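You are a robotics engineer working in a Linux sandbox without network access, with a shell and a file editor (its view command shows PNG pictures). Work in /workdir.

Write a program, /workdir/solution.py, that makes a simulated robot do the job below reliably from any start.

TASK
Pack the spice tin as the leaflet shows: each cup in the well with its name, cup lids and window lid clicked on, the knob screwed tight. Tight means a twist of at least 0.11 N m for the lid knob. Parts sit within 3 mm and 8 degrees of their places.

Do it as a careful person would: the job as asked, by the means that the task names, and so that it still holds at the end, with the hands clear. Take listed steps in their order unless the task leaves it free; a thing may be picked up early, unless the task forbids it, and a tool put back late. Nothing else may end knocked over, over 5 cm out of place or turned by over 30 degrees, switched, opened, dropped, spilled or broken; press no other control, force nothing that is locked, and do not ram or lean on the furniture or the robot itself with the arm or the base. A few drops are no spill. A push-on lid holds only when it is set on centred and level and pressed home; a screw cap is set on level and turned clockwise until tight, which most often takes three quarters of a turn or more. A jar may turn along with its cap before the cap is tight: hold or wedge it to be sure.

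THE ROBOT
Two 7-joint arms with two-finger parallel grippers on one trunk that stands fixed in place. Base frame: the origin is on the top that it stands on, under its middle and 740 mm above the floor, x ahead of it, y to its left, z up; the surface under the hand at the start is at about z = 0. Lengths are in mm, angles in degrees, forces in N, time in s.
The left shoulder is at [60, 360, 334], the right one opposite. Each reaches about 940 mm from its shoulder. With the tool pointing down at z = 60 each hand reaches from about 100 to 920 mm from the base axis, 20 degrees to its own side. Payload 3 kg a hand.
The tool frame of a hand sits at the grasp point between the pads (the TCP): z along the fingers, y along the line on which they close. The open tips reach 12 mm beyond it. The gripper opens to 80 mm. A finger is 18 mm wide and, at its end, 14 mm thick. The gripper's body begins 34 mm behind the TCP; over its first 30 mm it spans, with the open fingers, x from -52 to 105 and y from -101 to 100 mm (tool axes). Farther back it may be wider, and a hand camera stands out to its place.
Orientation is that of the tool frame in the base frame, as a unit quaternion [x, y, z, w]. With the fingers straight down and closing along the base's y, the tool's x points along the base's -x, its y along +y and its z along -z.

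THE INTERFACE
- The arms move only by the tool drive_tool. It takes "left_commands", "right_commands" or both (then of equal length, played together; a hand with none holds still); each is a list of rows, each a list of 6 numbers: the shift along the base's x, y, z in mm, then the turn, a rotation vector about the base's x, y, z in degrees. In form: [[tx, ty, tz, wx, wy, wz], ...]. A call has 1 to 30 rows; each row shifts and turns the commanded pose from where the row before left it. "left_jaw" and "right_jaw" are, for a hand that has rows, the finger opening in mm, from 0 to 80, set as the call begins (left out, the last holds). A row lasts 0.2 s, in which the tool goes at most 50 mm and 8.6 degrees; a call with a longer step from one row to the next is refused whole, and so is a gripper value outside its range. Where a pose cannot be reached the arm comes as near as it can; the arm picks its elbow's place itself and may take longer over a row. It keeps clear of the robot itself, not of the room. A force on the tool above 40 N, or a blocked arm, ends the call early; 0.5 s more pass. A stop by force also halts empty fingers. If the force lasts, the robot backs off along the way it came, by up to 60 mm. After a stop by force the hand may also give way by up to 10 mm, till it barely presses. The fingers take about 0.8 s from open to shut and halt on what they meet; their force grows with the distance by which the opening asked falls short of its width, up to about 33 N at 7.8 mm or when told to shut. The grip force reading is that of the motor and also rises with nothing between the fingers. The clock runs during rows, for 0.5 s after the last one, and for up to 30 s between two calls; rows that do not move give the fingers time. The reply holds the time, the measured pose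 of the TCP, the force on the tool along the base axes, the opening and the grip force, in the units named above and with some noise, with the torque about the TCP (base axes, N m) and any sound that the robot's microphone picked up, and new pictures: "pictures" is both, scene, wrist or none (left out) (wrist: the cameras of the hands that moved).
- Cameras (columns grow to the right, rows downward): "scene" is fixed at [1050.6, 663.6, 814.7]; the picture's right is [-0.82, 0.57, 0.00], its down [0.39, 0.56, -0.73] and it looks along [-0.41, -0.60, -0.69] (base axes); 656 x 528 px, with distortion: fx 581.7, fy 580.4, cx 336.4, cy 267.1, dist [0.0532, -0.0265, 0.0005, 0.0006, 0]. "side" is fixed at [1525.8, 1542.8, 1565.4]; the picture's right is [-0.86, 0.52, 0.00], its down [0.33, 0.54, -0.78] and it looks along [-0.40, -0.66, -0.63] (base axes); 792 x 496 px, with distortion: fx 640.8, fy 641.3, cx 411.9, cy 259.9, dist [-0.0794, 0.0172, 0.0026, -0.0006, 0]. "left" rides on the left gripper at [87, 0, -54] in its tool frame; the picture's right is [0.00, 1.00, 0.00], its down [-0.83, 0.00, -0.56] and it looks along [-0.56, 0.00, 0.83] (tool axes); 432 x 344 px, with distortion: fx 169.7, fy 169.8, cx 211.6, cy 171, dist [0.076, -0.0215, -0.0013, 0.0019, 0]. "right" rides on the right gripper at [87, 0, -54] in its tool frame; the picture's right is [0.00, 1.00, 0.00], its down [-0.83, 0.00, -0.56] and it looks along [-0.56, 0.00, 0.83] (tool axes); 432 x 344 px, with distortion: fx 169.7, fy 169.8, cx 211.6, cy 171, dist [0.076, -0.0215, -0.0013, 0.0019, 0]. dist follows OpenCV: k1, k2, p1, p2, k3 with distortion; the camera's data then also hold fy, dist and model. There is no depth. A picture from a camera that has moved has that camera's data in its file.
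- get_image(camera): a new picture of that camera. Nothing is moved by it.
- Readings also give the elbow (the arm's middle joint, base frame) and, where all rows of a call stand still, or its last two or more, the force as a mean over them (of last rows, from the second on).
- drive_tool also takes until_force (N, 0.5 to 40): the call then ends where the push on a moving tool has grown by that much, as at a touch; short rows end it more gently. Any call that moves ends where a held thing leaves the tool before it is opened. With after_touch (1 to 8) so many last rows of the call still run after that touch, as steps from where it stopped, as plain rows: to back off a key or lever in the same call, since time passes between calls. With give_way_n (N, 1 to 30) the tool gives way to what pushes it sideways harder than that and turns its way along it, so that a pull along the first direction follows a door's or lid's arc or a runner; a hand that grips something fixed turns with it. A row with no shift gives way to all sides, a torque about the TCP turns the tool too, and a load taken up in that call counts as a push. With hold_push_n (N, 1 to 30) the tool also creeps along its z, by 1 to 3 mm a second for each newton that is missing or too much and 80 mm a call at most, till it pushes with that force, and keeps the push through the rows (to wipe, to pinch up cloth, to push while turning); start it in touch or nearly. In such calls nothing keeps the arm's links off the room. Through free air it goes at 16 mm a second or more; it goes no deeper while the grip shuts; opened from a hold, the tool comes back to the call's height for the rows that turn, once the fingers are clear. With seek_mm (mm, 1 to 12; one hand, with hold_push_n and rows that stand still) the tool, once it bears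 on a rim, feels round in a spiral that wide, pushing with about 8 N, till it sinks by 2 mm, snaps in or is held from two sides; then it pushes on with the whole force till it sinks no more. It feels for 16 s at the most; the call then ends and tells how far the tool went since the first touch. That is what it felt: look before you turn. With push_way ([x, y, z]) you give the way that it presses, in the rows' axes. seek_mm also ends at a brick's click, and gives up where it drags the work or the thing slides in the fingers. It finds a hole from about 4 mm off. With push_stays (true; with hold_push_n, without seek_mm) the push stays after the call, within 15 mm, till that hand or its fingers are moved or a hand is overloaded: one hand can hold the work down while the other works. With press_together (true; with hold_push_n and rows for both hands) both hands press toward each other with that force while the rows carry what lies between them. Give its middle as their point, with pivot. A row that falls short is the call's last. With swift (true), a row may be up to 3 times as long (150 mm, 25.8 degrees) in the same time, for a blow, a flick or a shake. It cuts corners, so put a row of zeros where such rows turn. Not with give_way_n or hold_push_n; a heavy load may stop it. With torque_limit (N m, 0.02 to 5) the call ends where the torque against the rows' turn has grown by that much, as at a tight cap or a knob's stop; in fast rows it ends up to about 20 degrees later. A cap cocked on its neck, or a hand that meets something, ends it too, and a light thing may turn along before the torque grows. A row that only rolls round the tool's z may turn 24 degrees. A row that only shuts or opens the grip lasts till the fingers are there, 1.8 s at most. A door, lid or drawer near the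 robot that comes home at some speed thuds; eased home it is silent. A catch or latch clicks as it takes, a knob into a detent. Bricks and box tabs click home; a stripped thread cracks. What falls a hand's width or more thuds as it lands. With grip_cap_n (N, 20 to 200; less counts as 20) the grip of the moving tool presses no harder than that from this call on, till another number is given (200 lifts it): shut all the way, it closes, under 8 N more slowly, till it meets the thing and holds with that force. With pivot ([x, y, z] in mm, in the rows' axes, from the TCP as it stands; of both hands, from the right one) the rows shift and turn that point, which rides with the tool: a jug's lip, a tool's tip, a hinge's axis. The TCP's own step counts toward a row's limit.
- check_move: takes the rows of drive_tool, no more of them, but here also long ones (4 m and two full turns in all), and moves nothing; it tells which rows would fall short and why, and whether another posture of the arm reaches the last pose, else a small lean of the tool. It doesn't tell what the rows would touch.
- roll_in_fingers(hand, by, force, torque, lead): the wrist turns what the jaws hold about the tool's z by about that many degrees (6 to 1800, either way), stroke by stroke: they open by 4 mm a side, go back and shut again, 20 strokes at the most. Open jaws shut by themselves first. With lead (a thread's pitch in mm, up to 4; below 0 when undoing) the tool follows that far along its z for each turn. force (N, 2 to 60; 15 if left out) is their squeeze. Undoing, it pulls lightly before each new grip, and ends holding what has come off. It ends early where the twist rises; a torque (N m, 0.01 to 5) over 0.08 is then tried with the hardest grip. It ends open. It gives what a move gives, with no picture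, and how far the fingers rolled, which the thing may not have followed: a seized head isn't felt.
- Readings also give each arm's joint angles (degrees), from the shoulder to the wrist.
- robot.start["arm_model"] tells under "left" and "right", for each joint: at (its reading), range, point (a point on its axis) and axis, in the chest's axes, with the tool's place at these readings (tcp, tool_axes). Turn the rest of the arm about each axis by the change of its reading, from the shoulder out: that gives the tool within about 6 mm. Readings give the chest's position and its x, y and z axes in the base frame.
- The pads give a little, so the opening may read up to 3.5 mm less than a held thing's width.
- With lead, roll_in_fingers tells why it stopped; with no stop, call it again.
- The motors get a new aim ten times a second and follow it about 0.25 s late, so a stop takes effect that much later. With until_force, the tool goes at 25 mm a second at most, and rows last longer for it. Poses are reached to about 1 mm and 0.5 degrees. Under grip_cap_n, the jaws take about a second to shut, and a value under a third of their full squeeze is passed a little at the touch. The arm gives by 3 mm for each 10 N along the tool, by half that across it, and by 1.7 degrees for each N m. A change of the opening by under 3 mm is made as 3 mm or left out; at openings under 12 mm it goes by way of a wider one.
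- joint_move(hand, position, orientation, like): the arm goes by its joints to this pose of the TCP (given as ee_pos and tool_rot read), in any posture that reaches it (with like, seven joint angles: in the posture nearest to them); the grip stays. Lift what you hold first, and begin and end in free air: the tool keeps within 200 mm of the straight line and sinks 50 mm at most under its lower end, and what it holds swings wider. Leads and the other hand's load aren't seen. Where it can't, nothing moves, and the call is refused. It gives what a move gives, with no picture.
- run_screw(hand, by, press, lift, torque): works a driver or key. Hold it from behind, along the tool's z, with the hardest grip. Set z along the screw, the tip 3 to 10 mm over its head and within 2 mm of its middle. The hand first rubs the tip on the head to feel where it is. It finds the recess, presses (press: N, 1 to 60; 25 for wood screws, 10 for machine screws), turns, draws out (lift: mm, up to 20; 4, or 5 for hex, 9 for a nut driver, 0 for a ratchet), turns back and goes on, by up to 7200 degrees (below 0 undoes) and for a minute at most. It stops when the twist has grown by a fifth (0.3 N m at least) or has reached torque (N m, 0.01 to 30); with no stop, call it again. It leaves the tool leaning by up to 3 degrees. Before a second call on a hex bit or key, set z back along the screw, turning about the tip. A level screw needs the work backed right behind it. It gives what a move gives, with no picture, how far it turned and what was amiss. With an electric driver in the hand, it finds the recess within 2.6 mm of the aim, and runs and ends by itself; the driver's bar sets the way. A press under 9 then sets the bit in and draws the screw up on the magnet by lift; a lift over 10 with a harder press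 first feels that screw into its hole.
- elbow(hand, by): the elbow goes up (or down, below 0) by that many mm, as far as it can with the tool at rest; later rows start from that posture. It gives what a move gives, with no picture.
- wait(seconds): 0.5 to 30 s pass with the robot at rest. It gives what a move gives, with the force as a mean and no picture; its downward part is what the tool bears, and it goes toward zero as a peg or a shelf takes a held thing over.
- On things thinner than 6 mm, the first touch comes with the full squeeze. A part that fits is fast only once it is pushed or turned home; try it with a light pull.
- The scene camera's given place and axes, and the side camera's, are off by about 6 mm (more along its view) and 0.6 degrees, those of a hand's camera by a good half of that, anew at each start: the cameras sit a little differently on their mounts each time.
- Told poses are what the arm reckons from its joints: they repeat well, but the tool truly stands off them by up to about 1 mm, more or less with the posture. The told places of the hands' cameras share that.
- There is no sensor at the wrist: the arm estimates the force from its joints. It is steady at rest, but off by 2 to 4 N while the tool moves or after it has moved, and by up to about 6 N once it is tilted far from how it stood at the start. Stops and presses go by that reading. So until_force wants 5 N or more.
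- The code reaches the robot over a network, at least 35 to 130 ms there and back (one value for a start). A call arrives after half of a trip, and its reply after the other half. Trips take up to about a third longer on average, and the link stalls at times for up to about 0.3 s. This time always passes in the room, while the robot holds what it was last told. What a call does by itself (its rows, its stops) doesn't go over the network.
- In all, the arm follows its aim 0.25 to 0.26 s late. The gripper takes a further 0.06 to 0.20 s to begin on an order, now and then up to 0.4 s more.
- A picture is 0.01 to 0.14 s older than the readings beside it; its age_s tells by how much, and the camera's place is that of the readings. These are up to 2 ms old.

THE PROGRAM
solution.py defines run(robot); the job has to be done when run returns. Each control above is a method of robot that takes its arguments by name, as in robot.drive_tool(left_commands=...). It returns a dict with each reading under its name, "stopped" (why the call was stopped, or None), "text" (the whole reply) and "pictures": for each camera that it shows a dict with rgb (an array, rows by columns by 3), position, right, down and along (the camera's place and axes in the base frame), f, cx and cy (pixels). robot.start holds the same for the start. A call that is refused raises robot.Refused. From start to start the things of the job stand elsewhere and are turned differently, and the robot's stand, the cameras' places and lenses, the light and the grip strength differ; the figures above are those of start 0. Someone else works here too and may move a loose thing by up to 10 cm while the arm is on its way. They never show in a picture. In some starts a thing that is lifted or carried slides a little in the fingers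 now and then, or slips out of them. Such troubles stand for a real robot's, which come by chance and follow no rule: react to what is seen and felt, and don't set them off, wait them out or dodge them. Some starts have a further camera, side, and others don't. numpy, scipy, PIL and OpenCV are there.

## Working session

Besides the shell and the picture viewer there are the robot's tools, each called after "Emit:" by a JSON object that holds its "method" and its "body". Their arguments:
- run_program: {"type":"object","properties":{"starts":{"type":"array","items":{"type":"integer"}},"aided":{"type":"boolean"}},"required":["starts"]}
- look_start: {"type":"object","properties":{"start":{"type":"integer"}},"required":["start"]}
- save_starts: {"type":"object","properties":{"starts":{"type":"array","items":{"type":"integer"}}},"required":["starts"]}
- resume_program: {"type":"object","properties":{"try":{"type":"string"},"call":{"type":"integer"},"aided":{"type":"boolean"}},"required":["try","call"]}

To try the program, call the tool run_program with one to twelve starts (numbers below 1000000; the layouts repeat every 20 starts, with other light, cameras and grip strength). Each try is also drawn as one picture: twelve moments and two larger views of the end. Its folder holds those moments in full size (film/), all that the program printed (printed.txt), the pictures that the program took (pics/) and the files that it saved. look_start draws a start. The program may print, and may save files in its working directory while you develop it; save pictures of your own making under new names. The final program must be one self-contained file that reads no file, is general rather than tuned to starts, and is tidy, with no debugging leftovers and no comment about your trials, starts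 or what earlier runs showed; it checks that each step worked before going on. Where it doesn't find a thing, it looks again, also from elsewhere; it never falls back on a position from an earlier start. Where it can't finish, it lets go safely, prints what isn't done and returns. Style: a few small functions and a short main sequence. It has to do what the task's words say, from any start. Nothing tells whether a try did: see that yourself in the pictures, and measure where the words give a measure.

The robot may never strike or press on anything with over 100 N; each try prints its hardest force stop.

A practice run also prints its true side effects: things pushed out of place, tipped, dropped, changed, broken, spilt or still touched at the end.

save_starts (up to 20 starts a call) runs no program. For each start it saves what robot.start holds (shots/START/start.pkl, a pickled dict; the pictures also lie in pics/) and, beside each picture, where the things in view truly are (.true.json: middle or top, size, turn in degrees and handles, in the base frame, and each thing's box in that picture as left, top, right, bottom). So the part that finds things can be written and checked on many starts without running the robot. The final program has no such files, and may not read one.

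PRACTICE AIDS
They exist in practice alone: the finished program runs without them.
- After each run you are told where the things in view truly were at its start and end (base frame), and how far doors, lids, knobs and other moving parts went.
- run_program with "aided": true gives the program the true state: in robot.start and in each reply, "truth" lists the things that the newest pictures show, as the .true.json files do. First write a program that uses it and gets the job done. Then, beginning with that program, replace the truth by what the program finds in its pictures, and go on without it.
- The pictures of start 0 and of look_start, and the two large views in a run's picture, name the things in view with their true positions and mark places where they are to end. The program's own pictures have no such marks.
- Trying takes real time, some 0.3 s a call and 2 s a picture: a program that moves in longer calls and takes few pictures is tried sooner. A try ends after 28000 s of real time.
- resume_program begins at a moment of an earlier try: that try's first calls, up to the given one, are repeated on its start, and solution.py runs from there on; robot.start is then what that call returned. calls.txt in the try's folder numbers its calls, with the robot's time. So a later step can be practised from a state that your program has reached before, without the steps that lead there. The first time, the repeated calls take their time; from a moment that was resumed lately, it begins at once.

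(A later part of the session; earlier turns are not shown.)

```bash
cd /workdir && cat src/a_vision.py src/b_tin.py
```

```text
"""Packs the spice tin: cups, cup lids, inner lid, scoops, window lid, knob.

Lengths are in mm, angles in degrees, forces in N. A pose is a 4 x 4 matrix in the base frame; a part's
origin is the middle of its underside.
"""
from dataclasses import dataclass
from functools import cached_property, partial
from itertools import chain, product

import cv2
import numpy as np
from scipy.optimize import least_squares
from scipy.spatial.transform import Rotation


class Trouble(Exception):
    """A step did not work."""


class OutOfReach(Trouble):
    """An arm did not get to a pose."""


class Astray(Trouble):
    """A part has left the fingers and is not known to sit where it should."""

    def __init__(self, arm, thing):
        super().__init__(f"the {thing.kind.name} has gone astray")
        self.arm, self.thing = arm, thing


# ---------------------------------------------------------------- geometry

def pose(position, yaw=0.0):
    matrix = np.eye(4)
    matrix[:3, :3] = Rotation.from_euler("z", yaw, degrees=True).as_matrix()
    matrix[:len(position), 3] = position
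    return matrix


def rolled(position, tilt):
    return nudged(pose(position), [0, 0, 0, tilt, 0, 0])


def nudged(matrix, change):
    """The pose shifted by change[:3] and turned about its origin by change[3:], in base axes."""
    result = matrix.copy()
    result[:3, 3] += change[:3]
    if len(change) > 3:
        result[:3, :3] = Rotation.from_rotvec(change[3:6], degrees=True).as_matrix() @ matrix[:3, :3]
    return result


def raised(matrix, z):
    return nudged(matrix, [0, 0, z - matrix[2, 3]])


def carry(matrix, points):
    return points @ matrix[:3, :3].T + matrix[:3, 3]


def heading(vector):
    return np.degrees(np.arctan2(vector[1], vector[0]))


def yaw_of(matrix):
    return heading(matrix[:, 0])


def tilt_of(matrix):
    return np.degrees(np.arccos(min(1.0, abs(matrix[2, 2]))))


def along(yaw):
    return np.array([np.cos(np.radians(yaw)), np.sin(np.radians(yaw))])


def wrap(angle, period=360):
    return (angle + period / 2) % period - period / 2


def apart(a, b):
    """The level distance between two poses."""
    return np.linalg.norm(a[:2, 3] - b[:2, 3])


# ---------------------------------------------------------------- outlines
# An outline has one row a point: x, y, z, the level normal that leads off the material, from which side
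# it is seen (a top edge from behind, a foot from in front, a mark from any), and how it looks (any edge,
# a thin bright line, or the border of wood).

TOP, MARK, FOOT = -1, 0, 1
EDGE, BRIGHT, WOOD = 0, 1, 2


def circle(radius, z, sort=TOP, look=EDGE, middle=(0, 0)):
    """A round edge; a negative radius is the edge of a hole."""
    count = int(np.clip(3 * abs(radius), 36, 200))
    out = along(np.arange(count) * 360 / count).T
    return np.c_[out * abs(radius) + middle, np.full(count, z), out * np.sign(radius),
                 np.tile([sort, look], (count, 1))]


def line(start, end, z, sort=TOP, look=EDGE, spacing=1.5):
    """A straight edge with the material on its left."""
    way = np.subtract(end, start, dtype=float)
    count = max(3, int(np.linalg.norm(way) / spacing))
    points = start + way * ((np.arange(count) + 0.5) / count)[:, None]
    normal = np.array([way[1], -way[0]]) / np.linalg.norm(way)
    return np.c_[points, np.tile([z, *normal, sort, look], (count, 1))]


def mirrored(outline, axis):
    twin = outline.copy()
    twin[:, [axis, axis + 3]] *= -1
    return np.vstack([outline, twin])


def moved(outline, where):
    return np.c_[carry(where, outline[:, :3]), outline[:, 3:5] @ where[:2, :2].T, outline[:, 5:]]


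def drum(where, radius, height):
    """Points round an upright cylinder at a pose."""
    return carry(where, np.vstack([circle(radius, 0), circle(radius, height)])[:, :3])


# ---------------------------------------------------------------- pictures

class View:
    """A picture of a hand's camera, with the camera's place corrected by the error of its mount."""

    def __init__(self, picture, tool, opening, mount):
        self.picture, self.tool = picture, tool
        self.lens = np.array([picture["f"], picture["fy"]])
        self.middle = np.array([picture["cx"], picture["cy"]])
        self.remount(mount)
        self.rgb = picture["rgb"].astype(np.float32)
        smooth = cv2.GaussianBlur(self.rgb, (0, 0), 0.7)
        self.slopes = [cv2.Sobel(smooth, -1, 1 - axis, axis, scale=1 / 8) for axis in (0, 1)]
        self.grey, self.yellow = smooth.mean(2), -tint(cv2.GaussianBlur(self.rgb, (0, 0), 1.2))[..., 1]
        self.grain = 1.5 * np.percentile(np.linalg.norm(self.slopes[0], axis=2), 40) + 0.3
        self.free = np.zeros(self.rgb.shape[:2], np.uint8)
        self.free[3:-40, 3:-3] = 1
        for side in (-1, 1):
            for depth, thick, half in (((13.5, -10), 15.5, 10.5), ((-8, -30), 32, 13)):
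                corners = [(x, side * (opening / 2 + y), z) for x in (-half, half) for y in (-1, thick) for z in depth]
                self.hide(carry(tool, np.array(corners)))

    def remount(self, mount):
        told = Rotation.from_matrix(np.array([self.picture[axis] for axis in ("right", "down", "along")]).T)
        self.eye = self.picture["position"] + told.apply(mount[:3])
        self.axes = (told * Rotation.from_rotvec(mount[3:], degrees=True)).as_matrix()
        return self

    def hide(self, points):
        """Leaves out the part of the picture that the body around these points covers."""
        points = points[(points - self.eye) @ self.axes[:, 2] > 15]
        if len(points):
            cv2.fillConvexPoly(self.free, cv2.convexHull(self.project(points).round().astype(np.int32)), 0)

    def project(self, points):
        seen = (points - self.eye) @ self.axes
        x, y = (seen[..., axis] / np.maximum(seen[..., 2], 1.0) for axis in (0, 1))
        k1, k2, p1, p2, k3 = self.picture["dist"]
        r2 = np.minimum(x * x + y * y, 3.2)
        gain = 1 + r2 * (k1 + r2 * (k2 + r2 * k3))
        bent = [x * gain + 2 * p1 * x * y + p2 * (r2 + 2 * x * x), y * gain + p1 * (r2 + 2 * y * y) + 2 * p2 * x * y]
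        return np.clip(np.stack(bent, -1) * self.lens + self.middle, -9000, 9000)

    def shows(self, points):
        return sample(self.free, self.project(points)) > 0

    def colours(self, points):
        return sample(self.rgb, self.project(points))

    def crossing(self, points, z):
        """Where the lines of sight to the points pass the height z."""
        share = (z - points[..., 2:]) / (self.eye[2] - points[..., 2:])
        return (points + share * (self.eye - points))[..., :2]

    def ground(self, z, step):
        """A level grid at height z over the part of the table that the picture shows well."""
        height = self.eye[2] - z
        middle = self.eye[:2] + 0.7 * height * self.axes[:2, 2]
        ticks = np.arange(-1.3 * height - 20, 1.3 * height + 20, step)
        x, y = np.meshgrid(middle[0] + ticks, middle[1] + ticks)
        return np.dstack([x, y, np.full_like(x, z)])

    @cached_property
    def table_distance(self):
        """For each pixel, how far it lies outside the bluish table top and the things amid it."""
        colour = tint(cv2.GaussianBlur(self.rgb, (0, 0), 2))
        blueness = colour[..., 1] - 0.5 * colour[..., 0]
        table = (blueness > np.percentile(blueness[self.free > 0], 75) - 0.14) & (self.free > 0)
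        table = cv2.morphologyEx(table.astype(np.uint8), cv2.MORPH_OPEN, np.ones((5, 5)))
        borders = cv2.findContours(table, cv2.RETR_EXTERNAL, cv2.CHAIN_APPROX_SIMPLE)[0]
        table = cv2.drawContours(0 * table, [border for border in borders if cv2.contourArea(border) > 2000], -1, 1, -1)
        table = cv2.morphologyEx(table, cv2.MORPH_CLOSE, np.ones((15, 15)))
        return cv2.distanceTransform(1 - table, cv2.DIST_L2, 3)

    def off_table(self, points):
        """Zero where the table is seen behind a point, so that nothing tall stands there; else up to 60."""
        return np.where(self.shows(points), np.minimum(sample(self.table_distance, self.project(points)), 60), 60)

    @cached_property
    def edge_ways(self):
        """For each pixel, the way that the edges near it run, as the cosine and sine of twice their angle."""
        du, dv = self.slopes
        weight = self.free / ((du * du + dv * dv).sum(2) + (3 * self.grain) ** 2)
        ways = np.dstack([(dv * dv - du * du).sum(2), -2 * (du * dv).sum(2)])
        return cv2.GaussianBlur(ways * weight[..., None], (0, 0), 1.2)

    def edginess(self, outline, places, axes):
        """For many poses at once, a rough measure of how well an outline runs along the picture's edges."""
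        def turned(vectors):
            return (axes @ vectors.T).transpose(0, 2, 1).astype(np.float32)

        points, normals = turned(outline[:, :3]) + places[:, None], turned(outline[:, 3:6] * [1, 1, 0])
        pixels = self.project(points)
        run = self.project(points + turned(np.cross([0, 0, 1], outline[:, 3:6]))) - pixels
        angle = 2 * np.arctan2(run[..., 1], run[..., 0])
        seen = ((self.eye - points) * normals).sum(-1) * outline[:, 5] >= 0
        way = np.vstack([sample(self.edge_ways, part) for part in np.array_split(pixels, 4)])
        return ((way[..., 0] * np.cos(angle) + way[..., 1] * np.sin(angle)) * seen).sum(1) / seen.sum(1)

    def slant(self, point):
        return np.linalg.norm(point[:2] - self.eye[:2]) / (self.eye[2] - point[2])


def sample(image, pixels):
    grid = np.atleast_2d(pixels).astype(np.float32)
    grid = grid.reshape(-1, grid.shape[-2], 2)
    return cv2.remap(image, grid, None, cv2.INTER_LINEAR).reshape(pixels.shape[:-1] + image.shape[2:])


def find_rings(view, radii, z, least=0.4, step=1.5):
    """The places, each with its score, where the picture shows concentric level circles of these radii."""
    grid = view.ground(z, step)
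    shown = cv2.erode(view.shows(grid).astype(np.float32), np.ones((3, 3)))
    pixels = view.project(grid)
    pixels_x, pixels_y = np.gradient(pixels, axis=1), np.gradient(pixels, axis=0)
    du, dv = (sample(slope, pixels) for slope in view.slopes)
    gx, gy = (du * way[..., :1] + dv * way[..., 1:] for way in (pixels_x, pixels_y))
    sharp = (du * du + dv * dv).sum(2)
    weight = shown * sharp / (sharp + (2 * view.grain) ** 2) / ((gx * gx + gy * gy).sum(2) + 1e-6)
    ticks = np.arange(-int(max(radii) / step) - 3, int(max(radii) / step) + 4) * step
    x, y = np.meshgrid(ticks, ticks)
    band = sum(np.exp(-((np.hypot(x, y) - radius) / step) ** 2) / radius for radius in radii)
    band, angle = band / band.sum(), 2 * np.arctan2(y, x)

    def swept(field, kernel):
        return cv2.filter2D(field.astype(np.float32), -1, kernel.astype(np.float32), borderType=cv2.BORDER_CONSTANT)

    score = swept((gx * gx - gy * gy).sum(2) * weight, band * np.cos(angle))
    score += swept(2 * (gx * gy).sum(2) * weight, band * np.sin(angle))
    score /= np.maximum(swept(shown, band), 0.8 if max(radii) < 50 else 0.45)
    peaks = (score > least) & (score == cv2.dilate(score, np.ones((17, 17))))
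    return sorted(zip(score[peaks], map(tuple, grid[peaks][:, :2])), reverse=True)


def find_edges(view, points, normals, looks, reach):
    """For each outline point: the edge or line nearest to it in the picture, its direction, and if there is one."""
    pixels = view.project(points)
    run, out = (view.project(points + way) - pixels for way in (np.cross([0, 0, 0.2], normals), normals))
    across = np.c_[run[:, 1], -run[:, 0]] / (np.linalg.norm(run, axis=1)[:, None] + 1e-9)
    across *= np.where((out * across).sum(1) < 0, -1, 1)[:, None]
    spread = np.maximum(reach * (out * across).sum(1), 0.8)
    ticks = np.linspace(-2.5, 2.5, 41)
    probes = pixels[:, None] + across[:, None] * (spread[:, None] * ticks)[..., None]

    def profile(image, shift=0.0):
        return sample(image, probes + shift * across[:, None])

    (du, dv), nu, nv = map(profile, view.slopes), across[:, None, :1], across[:, None, 1:]
    step = np.sqrt(np.maximum(((du * nu + dv * nv) ** 2 - (du * nv - dv * nu) ** 2).sum(2), 0))
    inner, middle, outer = (profile(view.grey, shift) for shift in (-2.5, 0, 2.5))
    ridge = (middle - (inner + outer) / 2) * (middle > np.maximum(inner, outer))
    strength = cv2.GaussianBlur(np.where(looks[:, None] == BRIGHT, ridge, step), (7, 1), 1.2)
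    inner, outer = (profile(view.yellow, shift) for shift in (-3, 3))
    likely = (strength > 1.7 * view.grain) & ((looks[:, None] != WOOD) | (inner > np.maximum(outer + 0.08, 0.2)))
    likely &= (strength >= np.roll(strength, 1, 1)) & (strength > np.roll(strength, -1, 1))
    merit = (likely * np.sqrt(strength) * np.exp(-ticks ** 2 / 2))[:, 1:-1]
    rows, best = np.arange(len(points)), merit.argmax(1) + 1
    before, peak, after = (strength[rows, best + offset] for offset in (-1, 0, 1))
    fine = np.clip((before - after) / (2 * (before - 2 * peak + after) - 1e-9), -0.5, 0.5)
    return pixels + across * (spread * (ticks[best] + fine / 8))[:, None], across, merit.max(1) > 0


def in_sight(view, outline, where):
    """The points of an outline at a pose that this view shows as clean edges."""
    points, normals = carry(where, outline[:, :3]), outline[:, 3:5] @ where[:3, :2].T
    toward = view.eye - points
    facing = (toward * normals).sum(1) / np.abs(toward @ where[:3, 2])
    keep = view.shows(points) & (facing * outline[:, 5] > -0.04)
    return outline[keep], points[keep], normals[keep]


def edge_marks(view, outline, where, reach):
    """The outline's points that have an edge near them, those edges, and how many points should have one."""
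    seen, points, normals = in_sight(view, outline, where)
    if not len(seen):
        return None, len(outline) / 4
    pixels, across, found = find_edges(view, points, normals, seen[:, 6], reach)
    return (seen[found, :3], pixels[found], across[found]), max(len(seen), len(outline) / 4)


def adjust(scene, spreads, reaches):
    """Finds the changes for which the outlines of scene(changes) lie on the edges of their pictures.

    scene gives a list of (view, outline, pose); spreads say how large each change may well be.
    Returns the changes and the share of the outlines' points that met an edge.
    """
    spreads, change, quality = np.array(spreads, float), np.zeros(len(spreads)), 0.0
    for reach in reaches:
        marks, counts = zip(*(edge_marks(*item, reach) for item in scene(change)))
        if sum(len(mark[0]) for mark in marks if mark) < 12:
            return change, 0.0

        def misses(scaled):
            return np.concatenate([((view.project(carry(where, mark[0])) - mark[1]) * mark[2]).sum(1)
                                   for (view, _, where), mark in zip(scene(scaled * spreads), marks) if mark])

        def robust(scaled):
            miss, soft = misses(scaled), max(0.35, 0.5 * reach)
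            return np.r_[np.sign(miss) * soft * np.sqrt(np.log1p((miss / soft) ** 2)), 0.7 * scaled]

        scaled = least_squares(robust, change / spreads, method="lm", xtol=1e-4, ftol=1e-4).x
        change, quality = scaled * spreads, (np.abs(misses(scaled)) < 0.8).sum() / sum(counts)
    return change, quality


def fit(views, outline, guess, spreads=(5, 5, 0, 0, 0, 0), reaches=(2, 1.2, 0.8, 0.8)):
    """The pose near guess at which the outline lies on the pictures' edges, and how well it does.

    spreads say how far it may well be shifted along its own axes and turned about them.
    """
    loose = np.nonzero(spreads)[0]

    def changed(change):
        full = np.zeros(6)
        full[loose] = change
        return guess @ nudged(np.eye(4), full)

    change, quality = adjust(lambda change: [(view, outline, changed(change)) for view in views],
                             np.take(spreads, loose), reaches)
    return changed(change), quality


def around(guess, shift):
    return [guess] + [guess @ pose(shift * along(way)) for way in (0, 90, 180, 270)]


def best_fit(views, outlines, guesses, *how):
    """The best fit of any of the outlines from any of the guesses; a later one must be clearly better."""
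    return first_of_the_best([fit(views, outline, guess, *how) for guess in guesses for outline in outlines])


def first_of_the_best(fits):
    most = max(quality for _, quality in fits)
    return next(result for result in fits if result[1] > most - 0.04)


def tint(rgb):
    """Red and blue against green, and a fifth of the brightness, as logarithms."""
    logs = np.log(rgb + 4.0) - np.log(132)
    return np.stack([logs[..., 0] - logs[..., 1], logs[..., 2] - logs[..., 1], logs.mean(-1) / 5], -1)


# ---------------------------------------------------------------- the tin

SPICES = {"turmeric": (0.29, -1.10, -0.08), "chilli": (0.87, -0.18, -0.18), "mint": (-0.21, -0.52, -0.14),
          "cumin": (0.30, -0.33, -0.14), "salt": (0.03, -0.03, -0.02), "mustard": (0.08, -0.05, -0.25),
          "rock salt": (0.33, -0.03, -0.08)}
WELLS = dict(zip(SPICES, [np.zeros(2)] + [66 * along(60 * place) for place in range(6)]))
TIN_RADIUS, TIN_RIM, TIN_LEDGE, TIN_FLOOR, WELL_TOP = 107.0, 82.0, 58.0, 4.0, 12.0
TIN_OUTLINE = circle(105.2, TIN_RIM, MARK, BRIGHT)


def well_pose(tin, name, z=TIN_FLOOR):
    return tin @ pose([*WELLS[name], z])


def seen_inside(view, tin, outline):
    """The part of an outline in the tin that its wall does not hide."""
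    passing = view.crossing(carry(tin, outline[:, :3]), TIN_RIM)
    return outline[np.linalg.norm(passing - tin[:2, 3], axis=1) < TIN_RADIUS - 4]


def label_outline(view, tin, filled=()):
    """The edges of the labels, but for what the wells' rings and the cups hide."""
    labels = np.vstack([circle(24.8, TIN_FLOOR, MARK, EDGE, middle) for middle in WELLS.values()])
    points = carry(tin, labels[:, :3])

    def off_wells(z, names):
        return np.array([np.linalg.norm(view.crossing(points, z) - well_pose(tin, name)[:2, 3], axis=1)
                         for name in names]).reshape(-1, len(points)).min(0, initial=99)

    clear = (off_wells(WELL_TOP + 1, SPICES) < 26.5) & (off_wells(20, filled) > 28) & (off_wells(40, filled) > 28)
    return seen_inside(view, tin, labels[clear])


def find_open_tin(view, filled=(), step=2.0):
    """The pose at which the colours of the labels, or of the cups on them, are seen best, or None."""
    grid, margin = view.ground(TIN_FLOOR, step), 34
    ticks = np.arange(-13, 14) * step
    disc = (np.hypot(*np.meshgrid(ticks, ticks)) < 24).astype(np.float32)
    likeness = {}
    for name, colour in SPICES.items():
        points = grid + [0, 0, 30 * (name in filled)]
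        miss = np.linalg.norm(tint(view.colours(points)) - colour, axis=-1)
        alike = (np.exp(-(miss / 0.25) ** 2) * view.shows(points)).astype(np.float32)
        likeness[name] = np.pad(cv2.filter2D(alike, -1, disc / disc.sum()), margin)
    size, best = len(grid), (1.8, None)
    for yaw in range(0, 360, 3):
        match = 0
        for name in SPICES:
            column, row = np.round(well_pose(pose([0, 0], yaw), name)[:2, 3] / step).astype(int) + margin
            match = match + likeness[name][row:row + size, column:column + size]
        if match.max() > best[0]:
            best = match.max(), pose(grid.reshape(-1, 3)[match.argmax(), :2], yaw)
    return best[1]


def sight_labels(view):
    """The pose of the empty tin as a camera with an unknown error sees it, or None."""
    tin = find_open_tin(view)
    if tin is None:
        return None
    ray = (view.eye - tin[:3, 3]) / view.eye[2]
    guesses = [nudged(tin, ray * rise) for rise in (0, -4.5, 4.5, -9, 9)]
    tin, quality = best_fit([view], [label_outline(view, tin)], guesses, (5, 5, 4, 0, 0, 4), (2, 1.5, 1, 1))
    return tin if quality > 0.7 else None


def white_balance(views, tin):
    """The gains of red, green and blue with which a camera shows the salt's label in its true colour."""
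    label = circle(17, TIN_FLOOR, middle=WELLS["salt"])
    seen = [(view, carry(tin, seen_inside(view, tin, label)[:, :3])) for view in views]
    colours = np.vstack([view.colours(points)[view.shows(points)] for view, points in seen if len(points)])
    red, blue, _ = SPICES["salt"] - np.median(tint(colours), 0)
    return np.exp([red, 0, blue])


def calibrate(views):
    """The error of a camera's mount and the tin's pose, from views of the empty tin from several sides."""
    middles = np.array([[*middle, TIN_FLOOR] for middle in WELLS.values()])
    sightings = [(view, tin, view.project(carry(tin, middles)))
                 for view in views if (tin := sight_labels(view)) is not None]
    if len(sightings) < 3:
        raise Trouble("the tin's labels were not seen from enough sides")
    first = pose(sightings[0][1][:2, 3], yaw_of(sightings[0][1]))
    spreads = np.array([4, 4, 4, 0.4, 0.4, 0.4, 20, 20, 5])

    def tin_at(values):
        return nudged(first, [values[6], values[7], 0, 0, 0, values[8]])

    def misses(values):
        return np.concatenate([(view.remount(values[:6]).project(carry(tin_at(values), middles)) - pixels).ravel()
                               for view, _, pixels in sightings] + [values / spreads])

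    rough = least_squares(misses, np.zeros(9), loss="soft_l1").x
    labels = [label_outline(view.remount(rough[:6]), tin_at(rough)) for view, _, _ in sightings]
    change, quality = adjust(lambda change: [(view.remount((rough + change)[:6]), outline, tin_at(rough + change))
                                             for (view, _, _), outline in zip(sightings, labels)],
                             spreads, (1.5, 1, 0.8, 0.8))
    if quality < 0.6:
        raise Trouble("the views of the tin do not agree")
    trace('calibrated', (rough + change)[:6], quality, len(sightings))  #DBG
    return (rough + change)[:6], tin_at(rough + change)
```

```bash
cd /workdir && cat src/c_parts.py
```

```text
# ---------------------------------------------------------------- the loose parts

@dataclass(eq=False)
class Kind:
    name: str
    outlines: list  # the ways it may look; the last one is how it looks between the fingers
    rings: tuple    # the radii of the circles that it is found by, and their height
    body: list      # the upright cylinders that it fills: x, y, radius, height
    grip: tuple     # where the TCP takes it, in its own axes
    width: float    # what the hand reads when it holds it
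    opening: float  # the opening with which the hand comes
    hover: float    # the height of the TCP from which it and its place are looked at
    round: bool = True

    @property
    def tops(self):
        """The ways it may look in the tin, where a well hides the foot of a cup."""
        return [SHINY_RIM, PALE_RIM, DULL_RIM] if self is CUP else self.outlines

    @property
    def radius(self):
        return max(np.hypot(x, y) + radius for x, y, radius, _ in self.body)

    @property
    def height(self):
        return max(height for *_, height in self.body)


CRADLE_OFFSET, INNER_PLATE, CUP_LID_SEAT, WINDOW_SEAT = 48.0, 4.0, 30.3, 72.0
KNOB_START, KNOB_THREAD, KNOB_PITCH, KNOB_TWIST = 30.7, 1400.0, 1.0, 0.2
HOLLOW = 0.28  # how much darker than its handle the open bowl of a scoop looks at the least
BODY_OVER_RIM, WINDOW_TOP, STUD_FOOT = 49.5, 86.7, WINDOW_SEAT + KNOB_START

SHINY_RIM = np.vstack([circle(25, 35.7, TOP, BRIGHT), circle(25, 33, FOOT, BRIGHT)])
DULL_RIM = np.vstack([circle(-24.2, 35.6, MARK), circle(25.7, 35), circle(25.9, 30.3, FOOT)])
PALE_RIM = circle(26, 35, MARK)
CRADLE = mirrored(mirrored(np.vstack([
    line((42.8, 0), (42.8, 13), 8.9), line((42, 13.45), (16, 13.45), 8.9),
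    line((16, 10.6), (39, 10.6), 8.9), line((39.9, 10), (39.9, 0), 8.9)]), 0), 1)
CRADLES = mirrored(moved(CRADLE, pose([0, CRADLE_OFFSET])), 1)
CRADLE_ENDS = [(x, side * CRADLE_OFFSET, 14, 9) for x in (-30, 30) for side in (-1, 1)]
SCOOP_OUTLINE = mirrored(np.vstack([
    line((36.9, 0), (36.9, 4), 12.3, TOP, WOOD, 0.4), line((37.6, 0), (37.6, 4), 1.2, FOOT, WOOD, 0.4),
    line((34, 5.7), (-3, 5.7), 10.6, TOP, WOOD), line((34, 5.9), (-3, 5.9), 2, FOOT, WOOD),
    line((-10, 8.8), (-33, 8.8), 9.5, TOP, WOOD), line((-12, 8.9), (-30, 8.9), 2.4, FOOT, WOOD),
    line((-37.9, 3.5), (-37.9, 0), 2.7, MARK, WOOD, 0.4),
    line((-33, 6.9), (-16, 6.9), 12.8), line((-11.3, 4), (-11.3, 0), 13, FOOT, EDGE, 0.8)]), 1)

CUP = Kind("cup", [np.vstack([rim, circle(26.2, 4, FOOT)]) for rim in (SHINY_RIM, DULL_RIM)],
           ((25.8, 23.8), 34), [(0, 0, 26, 36)], (0, 0, 40.5), 51, 68, 135)
CUP_LID = Kind("cup lid", [np.vstack([circle(26.2, 9, MARK), circle(-20.3, 9, MARK), circle(6.4, 19.3)])],
               ((26.2, 20.3), 9), [(0, 0, 26, 9), (0, 0, 7, 20)], (0, 0, 23), 12.5, 30, 135)
INNER_LID = Kind("inner lid", [np.vstack([circle(102.8, 4.2), circle(-95.9, 4.2, MARK), CRADLES])],
                 ((102.8, 95.9), 4), [(0, 0, 103, 5), (0, 0, 9, 19), *CRADLE_ENDS],
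                 (0, 0, 18.5), 16.8, 36, 145, round=False)
SCOOP = Kind("scoop", [SCOOP_OUTLINE], None,
             [(x, 0, 10, 13) for x in (-29, -15, 0, 15, 29)], (4.5, 0, 14.5), 10.9, 30, 125, round=False)
WINDOW_LID = Kind("window lid", [np.vstack([circle(107.7, 14.7), circle(-84.7, 14.7, MARK)])],
                  ((107.7, 84.7), 14.7), [(0, 0, 108, 15), (0, 0, 10, 40)], (0, 0, 29), 19.1, 40, 155)
KNOB = Kind("knob", [np.vstack([circle(14.6, 21.7), circle(14.6, 13.7, FOOT)])],
            ((14.6,), 20), [(0, 0, 15, 24)], (0, 0, 22), 28.4, 48, 155)
KINDS = CUP, CUP_LID, INNER_LID, SCOOP, WINDOW_LID, KNOB
LOOSE_FITS, LIDS = (CUP, INNER_LID, SCOOP), (CUP_LID, INNER_LID, WINDOW_LID)
CUP_LID_EDGES = np.vstack([*CUP_LID.outlines, circle(6.5, 9, FOOT), circle(6.5, 18.9, FOOT)])
HELD_CUP_LID = CUP_LID_EDGES[CUP_LID_EDGES[:, 0] < 14]  # the stem hides the far side


@dataclass(eq=False)
class Thing:
    kind: Kind
    name: str
    pose: np.ndarray
    score: float = 1.0


def cradles_yaw(view, lid):
    """The inner lid's pose, turned to where its red cradles are seen."""
    walls = np.c_[CRADLES[:, :2] - 1.5 * CRADLES[:, 3:5], CRADLES[:, 2]]
    points = np.array([carry(lid @ pose([0, 0], yaw), walls) for yaw in range(180)])
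    redness = np.clip(tint(view.colours(points))[..., 0], 0, 0.6) * view.shows(points)
    return lid @ pose([0, 0], redness.mean(1).argmax())


def find_scoops(view, z=0):
    """The poses of slim wooden things of a scoop's length; x leads from the bowl to the handle."""
    grid = view.ground(z + 8, 1.0)
    colour = tint(view.colours(grid))
    wood = (colour[..., 0] - colour[..., 1] > 0.38) & (colour[..., 1] < -0.15) & view.shows(grid)
    count, blobs, stats, _ = cv2.connectedComponentsWithStats(wood.astype(np.uint8))
    for blob in range(1, count):
        if 600 < stats[blob, cv2.CC_STAT_AREA] < 2400:
            points = grid[blobs == blob][:, :2]
            way = np.linalg.svd(points - points.mean(0), full_matrices=False)[2]
            length, width = ((points - points.mean(0)) @ way.T).T
            if 66 < np.ptp(length) < 92 and np.ptp(width) < 34:
                middle = (length.min() + length.max()) / 2
                ends = [width[(np.abs(length - middle - side * 20) < 10)].std() for side in (-1, 1)]
                yield pose([*(points.mean(0) + middle * way[0]), z], heading(way[0] * np.sign(ends[0] - ends[1])))


def candidates(view, kind):
    """Rough poses on the table, each with a score, at which a thing of this kind may stand."""
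    if kind is SCOOP:
        return [(0.9, guess) for guess in find_scoops(view)]
    found = [(score, pose(middle)) for score, middle in find_rings(view, *kind.rings, least=0.5)[:12]]
    return [(score, cradles_yaw(view, guess)) for score, guess in found] if kind is INNER_LID else found


def colour_of(view, where, radius, z):
    return np.median(tint(view.colours(drum(where @ pose([0, 0, z]), radius, 0))), 0)


def spice_of(view, cup):
    colour = colour_of(view, cup, 9, 33)
    return min(SPICES, key=lambda name: np.linalg.norm((colour - SPICES[name]) * [3, 1, 1]))


def is_dark(view, knob):
    return colour_of(view, knob, 8, 22)[2] < colour_of(view, knob, 32, 0)[2] - 0.07


def distinct(things):
    """Of things that overlap, the one seen best."""
    kept = []
    for thing in sorted(things, key=lambda thing: -thing.score - 0.2 * (thing.kind is not KNOB)):
        reaches = [10 if item.kind is SCOOP else 0.8 * item.kind.radius for item in [thing] + kept]
        if all(apart(thing.pose, other.pose) > reaches[0] + reach for other, reach in zip(kept, reaches[1:])):
            kept.append(thing)
    return kept


def locate(view, kind, guess, outlines=None):
    """The level pose near guess at which the picture shows a part, and how well it does."""
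    guesses = [guess @ pose([shift, 0]) for shift in ((0, -4, 4) if kind is SCOOP else (0,))]
    return best_fit([view], outlines or kind.outlines, guesses, (4, 4, 0, 0, 0, 4 * (not kind.round)))


def locate_freely(views, kind, guesses):
    """The pose near the guesses, at any height and tilt, at which several pictures show a part."""
    return best_fit(views, kind.tops, guesses, (4, 4, 4, 6, 6, 4 * (not kind.round)))


def search(views, kind, near, others, count=60000):
    """Looks for a part that has fallen near a pose and may lie aslant; the parts at the other poses are not it."""
    random = np.random.default_rng(0)
    outline = kind.tops[-1][::len(kind.tops[-1]) // 40]

    def vacant(places):
        taken = np.reshape([other[:3, 3] for other in others], (-1, 3))
        return np.linalg.norm(places[..., None, :] - taken, axis=-1).min(-1, initial=99) > 14

    def best_of(places, turns, keep):
        upright = turns.as_matrix()[:, 2, 2]
        lowest = places[:, 2] - (kind is not SCOOP) * 0.8 * kind.radius * np.sqrt(np.maximum(1 - upright ** 2, 0))
        possible = vacant(places) & (lowest > -3) & (upright > 0.7)
        places, turns = places[possible], turns[possible]
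        order = np.argsort(-sum(view.edginess(outline, places, turns.as_matrix()) for view in views))[:keep]
        return places[order], turns[order]

    def drawn():
        places = np.c_[random.normal(near[:2, 3], 35, (count, 2)), random.uniform(-2, 95, count)]
        tipping = np.c_[random.normal(0, 1, (count, 2)) * random.choice([2, 8, 18], (count, 1)), np.zeros(count)]
        spin = Rotation.from_euler("z", random.uniform(0, 360, count), degrees=True)
        return places, Rotation.from_rotvec(tipping, degrees=True) * spin

    found = [near]
    for _ in range(8):
        places, turns = best_of(*drawn(), 150)
        for spread in (4, 3, 2, 1.5, 1, 0.7):
            picks = np.arange(40 * len(places)) % len(places)
            shakes = random.normal(0, spread, (len(picks), 6)) * (np.arange(len(picks)) >= len(places))[:, None]
            twists = Rotation.from_rotvec(shakes[:, 3:] / kind.radius)
            places, turns = best_of(places[picks] + shakes[:, :3], twists * turns[picks], 100)
        found.append(nudged(pose(places[0]), [0, 0, 0, *turns[0].as_rotvec(degrees=True)]))
    fits = [locate_freely(views, kind, [guess]) for guess in found]
    return first_of_the_best([(where, quality * vacant(where[:3, 3])) for where, quality in fits])


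def find_things(view, known=()):
    """The loose parts that stand on the table in a picture; the known ones are tried at their places, too."""
    things = []
    for kind in KINDS:
        for score, guess in candidates(view, kind) + [(0.7, thing.pose) for thing in known if thing.kind is kind]:
            slant = view.slant(guess[:3, 3])
            on_table = (view.off_table(drum(guess, kind.radius + 8, 0)) == 0).mean() > 0.25
            if slant > 1.15 or not on_table or kind is KNOB and not is_dark(view, guess):
                continue
            where, quality = locate(view, kind, guess)
            if quality > 0.5 and score + quality > 1.25:
                name = spice_of(view, where) if kind is CUP else kind.name
                things.append(Thing(kind, name, where, (score + quality) / 2 - 0.1 * slant))
    return distinct(things)


# ---------------------------------------------------------------- parts that have tipped over

def turned_piece(*edges):
    return np.vstack([circle(radius, z)[::2] for radius, z in edges])[:, :3]


def block(*sides):
    return np.array(list(product(*sides)), float)


# The convex pieces of the small parts, each with how far it shows the part's own colour.
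PIECES = {
    CUP: [(turned_piece((24, 0)), 0), (turned_piece((25, 0), (26.2, 4)), 0.3),
          (turned_piece((26.2, 4), (26.2, 30.3)), 1),
          (turned_piece((26, 30.3), (25.7, 36)), 0.3), (turned_piece((23, 36)), 1)],
    SCOOP: [(block((-37, -10), (-8.8, 8.8), (0, 12.8)), 1), (block((-10, 37.5), (-5.8, 5.8), (0, 12.3)), 1)],
    KNOB: [(turned_piece((8.5, 0), (8.5, 11)), 1), (turned_piece((8.5, 11), (14.6, 13.7), (14.6, 21.7)), 1)]}
RESTING_TILTS = {CUP: (0, 65, 90, 180), SCOOP: (0, 90, 180, 270), KNOB: (0, 66, 90, 180)}
COLOURS = {**SPICES, "scoop": (0.35, -0.42, 0.03), "knob": (0, 0, -0.25)}


def lowest_point(kind, where):
    return min(carry(where, points)[:, 2].min() for points, _ in PIECES[kind])


def hollowness(views, scoop):
    """How much darker than the handle a scoop's bowl looks in the pictures that face its open side."""
    def brightness(view, xs):
        return np.percentile(5 * tint(view.colours(carry(scoop, block(xs, (-3, 0, 3), (12.3,)))))[:, 2], 30)

    ways = [view.eye - scoop[:3, 3] for view in views]
    facing = [view for view, way in zip(views, ways) if way @ scoop[:3, 2] > 0.25 * np.linalg.norm(way)]
    handle, bowl = (0, 8, 16, 24), (-28, -24, -20, -16)
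    return np.mean([brightness(view, handle) - brightness(view, bowl) for view in facing] or [HOLLOW])


def likeness(colours, usual, thing):
    """How far each colour leads from the usual one to that of a part, and not elsewhere, from 0 to 1."""
    way = COLOURS[thing.name] - usual
    share = ((colours - usual) * way).sum(-1) / np.maximum((way * way).sum(-1), 0.03)
    stray = np.linalg.norm(colours - usual - np.clip(share, 0, 2)[..., None] * way, axis=-1)
    return (np.clip(share / 0.7, 0, 1) * np.exp(-(stray / 0.45) ** 2)).astype(np.float32)


def patches(view, thing, z):
    """The middles of the patches at a height that have about the colour and the size of a part."""
    grid, size = view.ground(z, 1.0), 2 * thing.kind.radius + thing.kind.height
    colours = view.colours(grid)
    usual = cv2.medianBlur(colours.astype(np.uint8), 2 * int(0.8 * size) + 1)
    alike = ((likeness(tint(colours), tint(usual), thing) > 0.55) & view.shows(grid)).astype(np.uint8)
    count, blobs, stats, _ = cv2.connectedComponentsWithStats(cv2.morphologyEx(alike, cv2.MORPH_OPEN, np.ones((7, 7))))
    return [grid[blobs == blob][:, :2].mean(0) for blob in range(1, count)
            if stats[blob, cv2.CC_STAT_AREA] > 350 and stats[blob, 2:4].max() < size]


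def contours(image):
    return cv2.GaussianBlur(image, (0, 0), 0.8) - cv2.GaussianBlur(image, (0, 0), 2.8)


def contours_seen(view, thing, grid):
    """The borders of what has a part's colour in a picture, laid out on a level grid."""
    colours, shown, table = tint(view.colours(grid)), view.shows(grid), view.off_table(grid) == 0
    return contours(likeness(colours, np.median(colours[table if table.sum() > shown.sum() / 2 else shown], 0), thing))


def contours_expected(view, kind, where, middle, half):
    """The borders that a part at a pose would show on a level grid round a middle."""
    image, toward = np.zeros((2 * half, 2 * half), np.uint8), (view.eye - where[:3, 3]) @ where[:3, :3]
    for points, shade in sorted(PIECES[kind], key=lambda piece: piece[0].mean(0) @ toward):
        corners = 8 * (view.crossing(carry(where, points), middle[2]) - middle[:2] + half)
        cv2.fillConvexPoly(image, cv2.convexHull(corners.astype(np.int32)), 255 * shade, cv2.LINE_AA, 3)
    return contours(image.astype(np.float32))


def resting_poses(kind, spot, floor, aslant):
    """The poses in which a part may rest over a spot; with aslant, only those of a round one that lean."""
    for tilt, yaw in product(RESTING_TILTS[kind], range(0, 360, 6)):
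        if not (kind.round and tilt % 180 == 0 and (yaw or aslant)):
            where = pose(spot, yaw) @ rolled([0, 0, 0], tilt) @ pose([0, 0, -kind.height / 2])
            yield nudged(where, [0, 0, floor - lowest_point(kind, where)])


def tipped_pose(views, thing, spot, floors, window):
    """The pose, within a window round a spot and on one of the floors, in which a part fits the pictures best."""
    kind, half = thing.kind, int(1.25 * thing.kind.radius) + 12
    ticks, fits = np.arange(-half - window, half + window), []
    for floor in floors:
        middle = np.array([*spot, floor + kind.height / 2])
        grid = middle + np.dstack([*np.meshgrid(ticks, ticks), np.zeros((len(ticks),) * 2)])
        images = [contours_seen(view, thing, grid) for view in views]
        for where in resting_poses(kind, spot, floor, aslant=len(floors) > 1):
            shapes = [contours_expected(view, kind, where, middle, half) for view in views]
            match = np.mean([cv2.matchTemplate(*pair, cv2.TM_CCORR_NORMED) for pair in zip(images, shapes)], axis=0)
            _, quality, _, corner = cv2.minMaxLoc(match)
            fits.append((nudged(where, [*(np.array(corner) - window), 0]), quality))
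    if kind is SCOOP:
        fits = [(where, quality * (1 + min(hollowness(views, where), 0.8) / 2)) for where, quality in fits]
    _LAST_FITS[:] = fits  #DBG
    where, quality = max(fits, key=lambda result: result[1])
    found = carry(where, np.array([0, 0, kind.height / 2]))[:2]
    return (where, quality) if window <= 20 else tipped_pose(views, thing, found, floors, 20)
_LAST_FITS = []  #DBG
```

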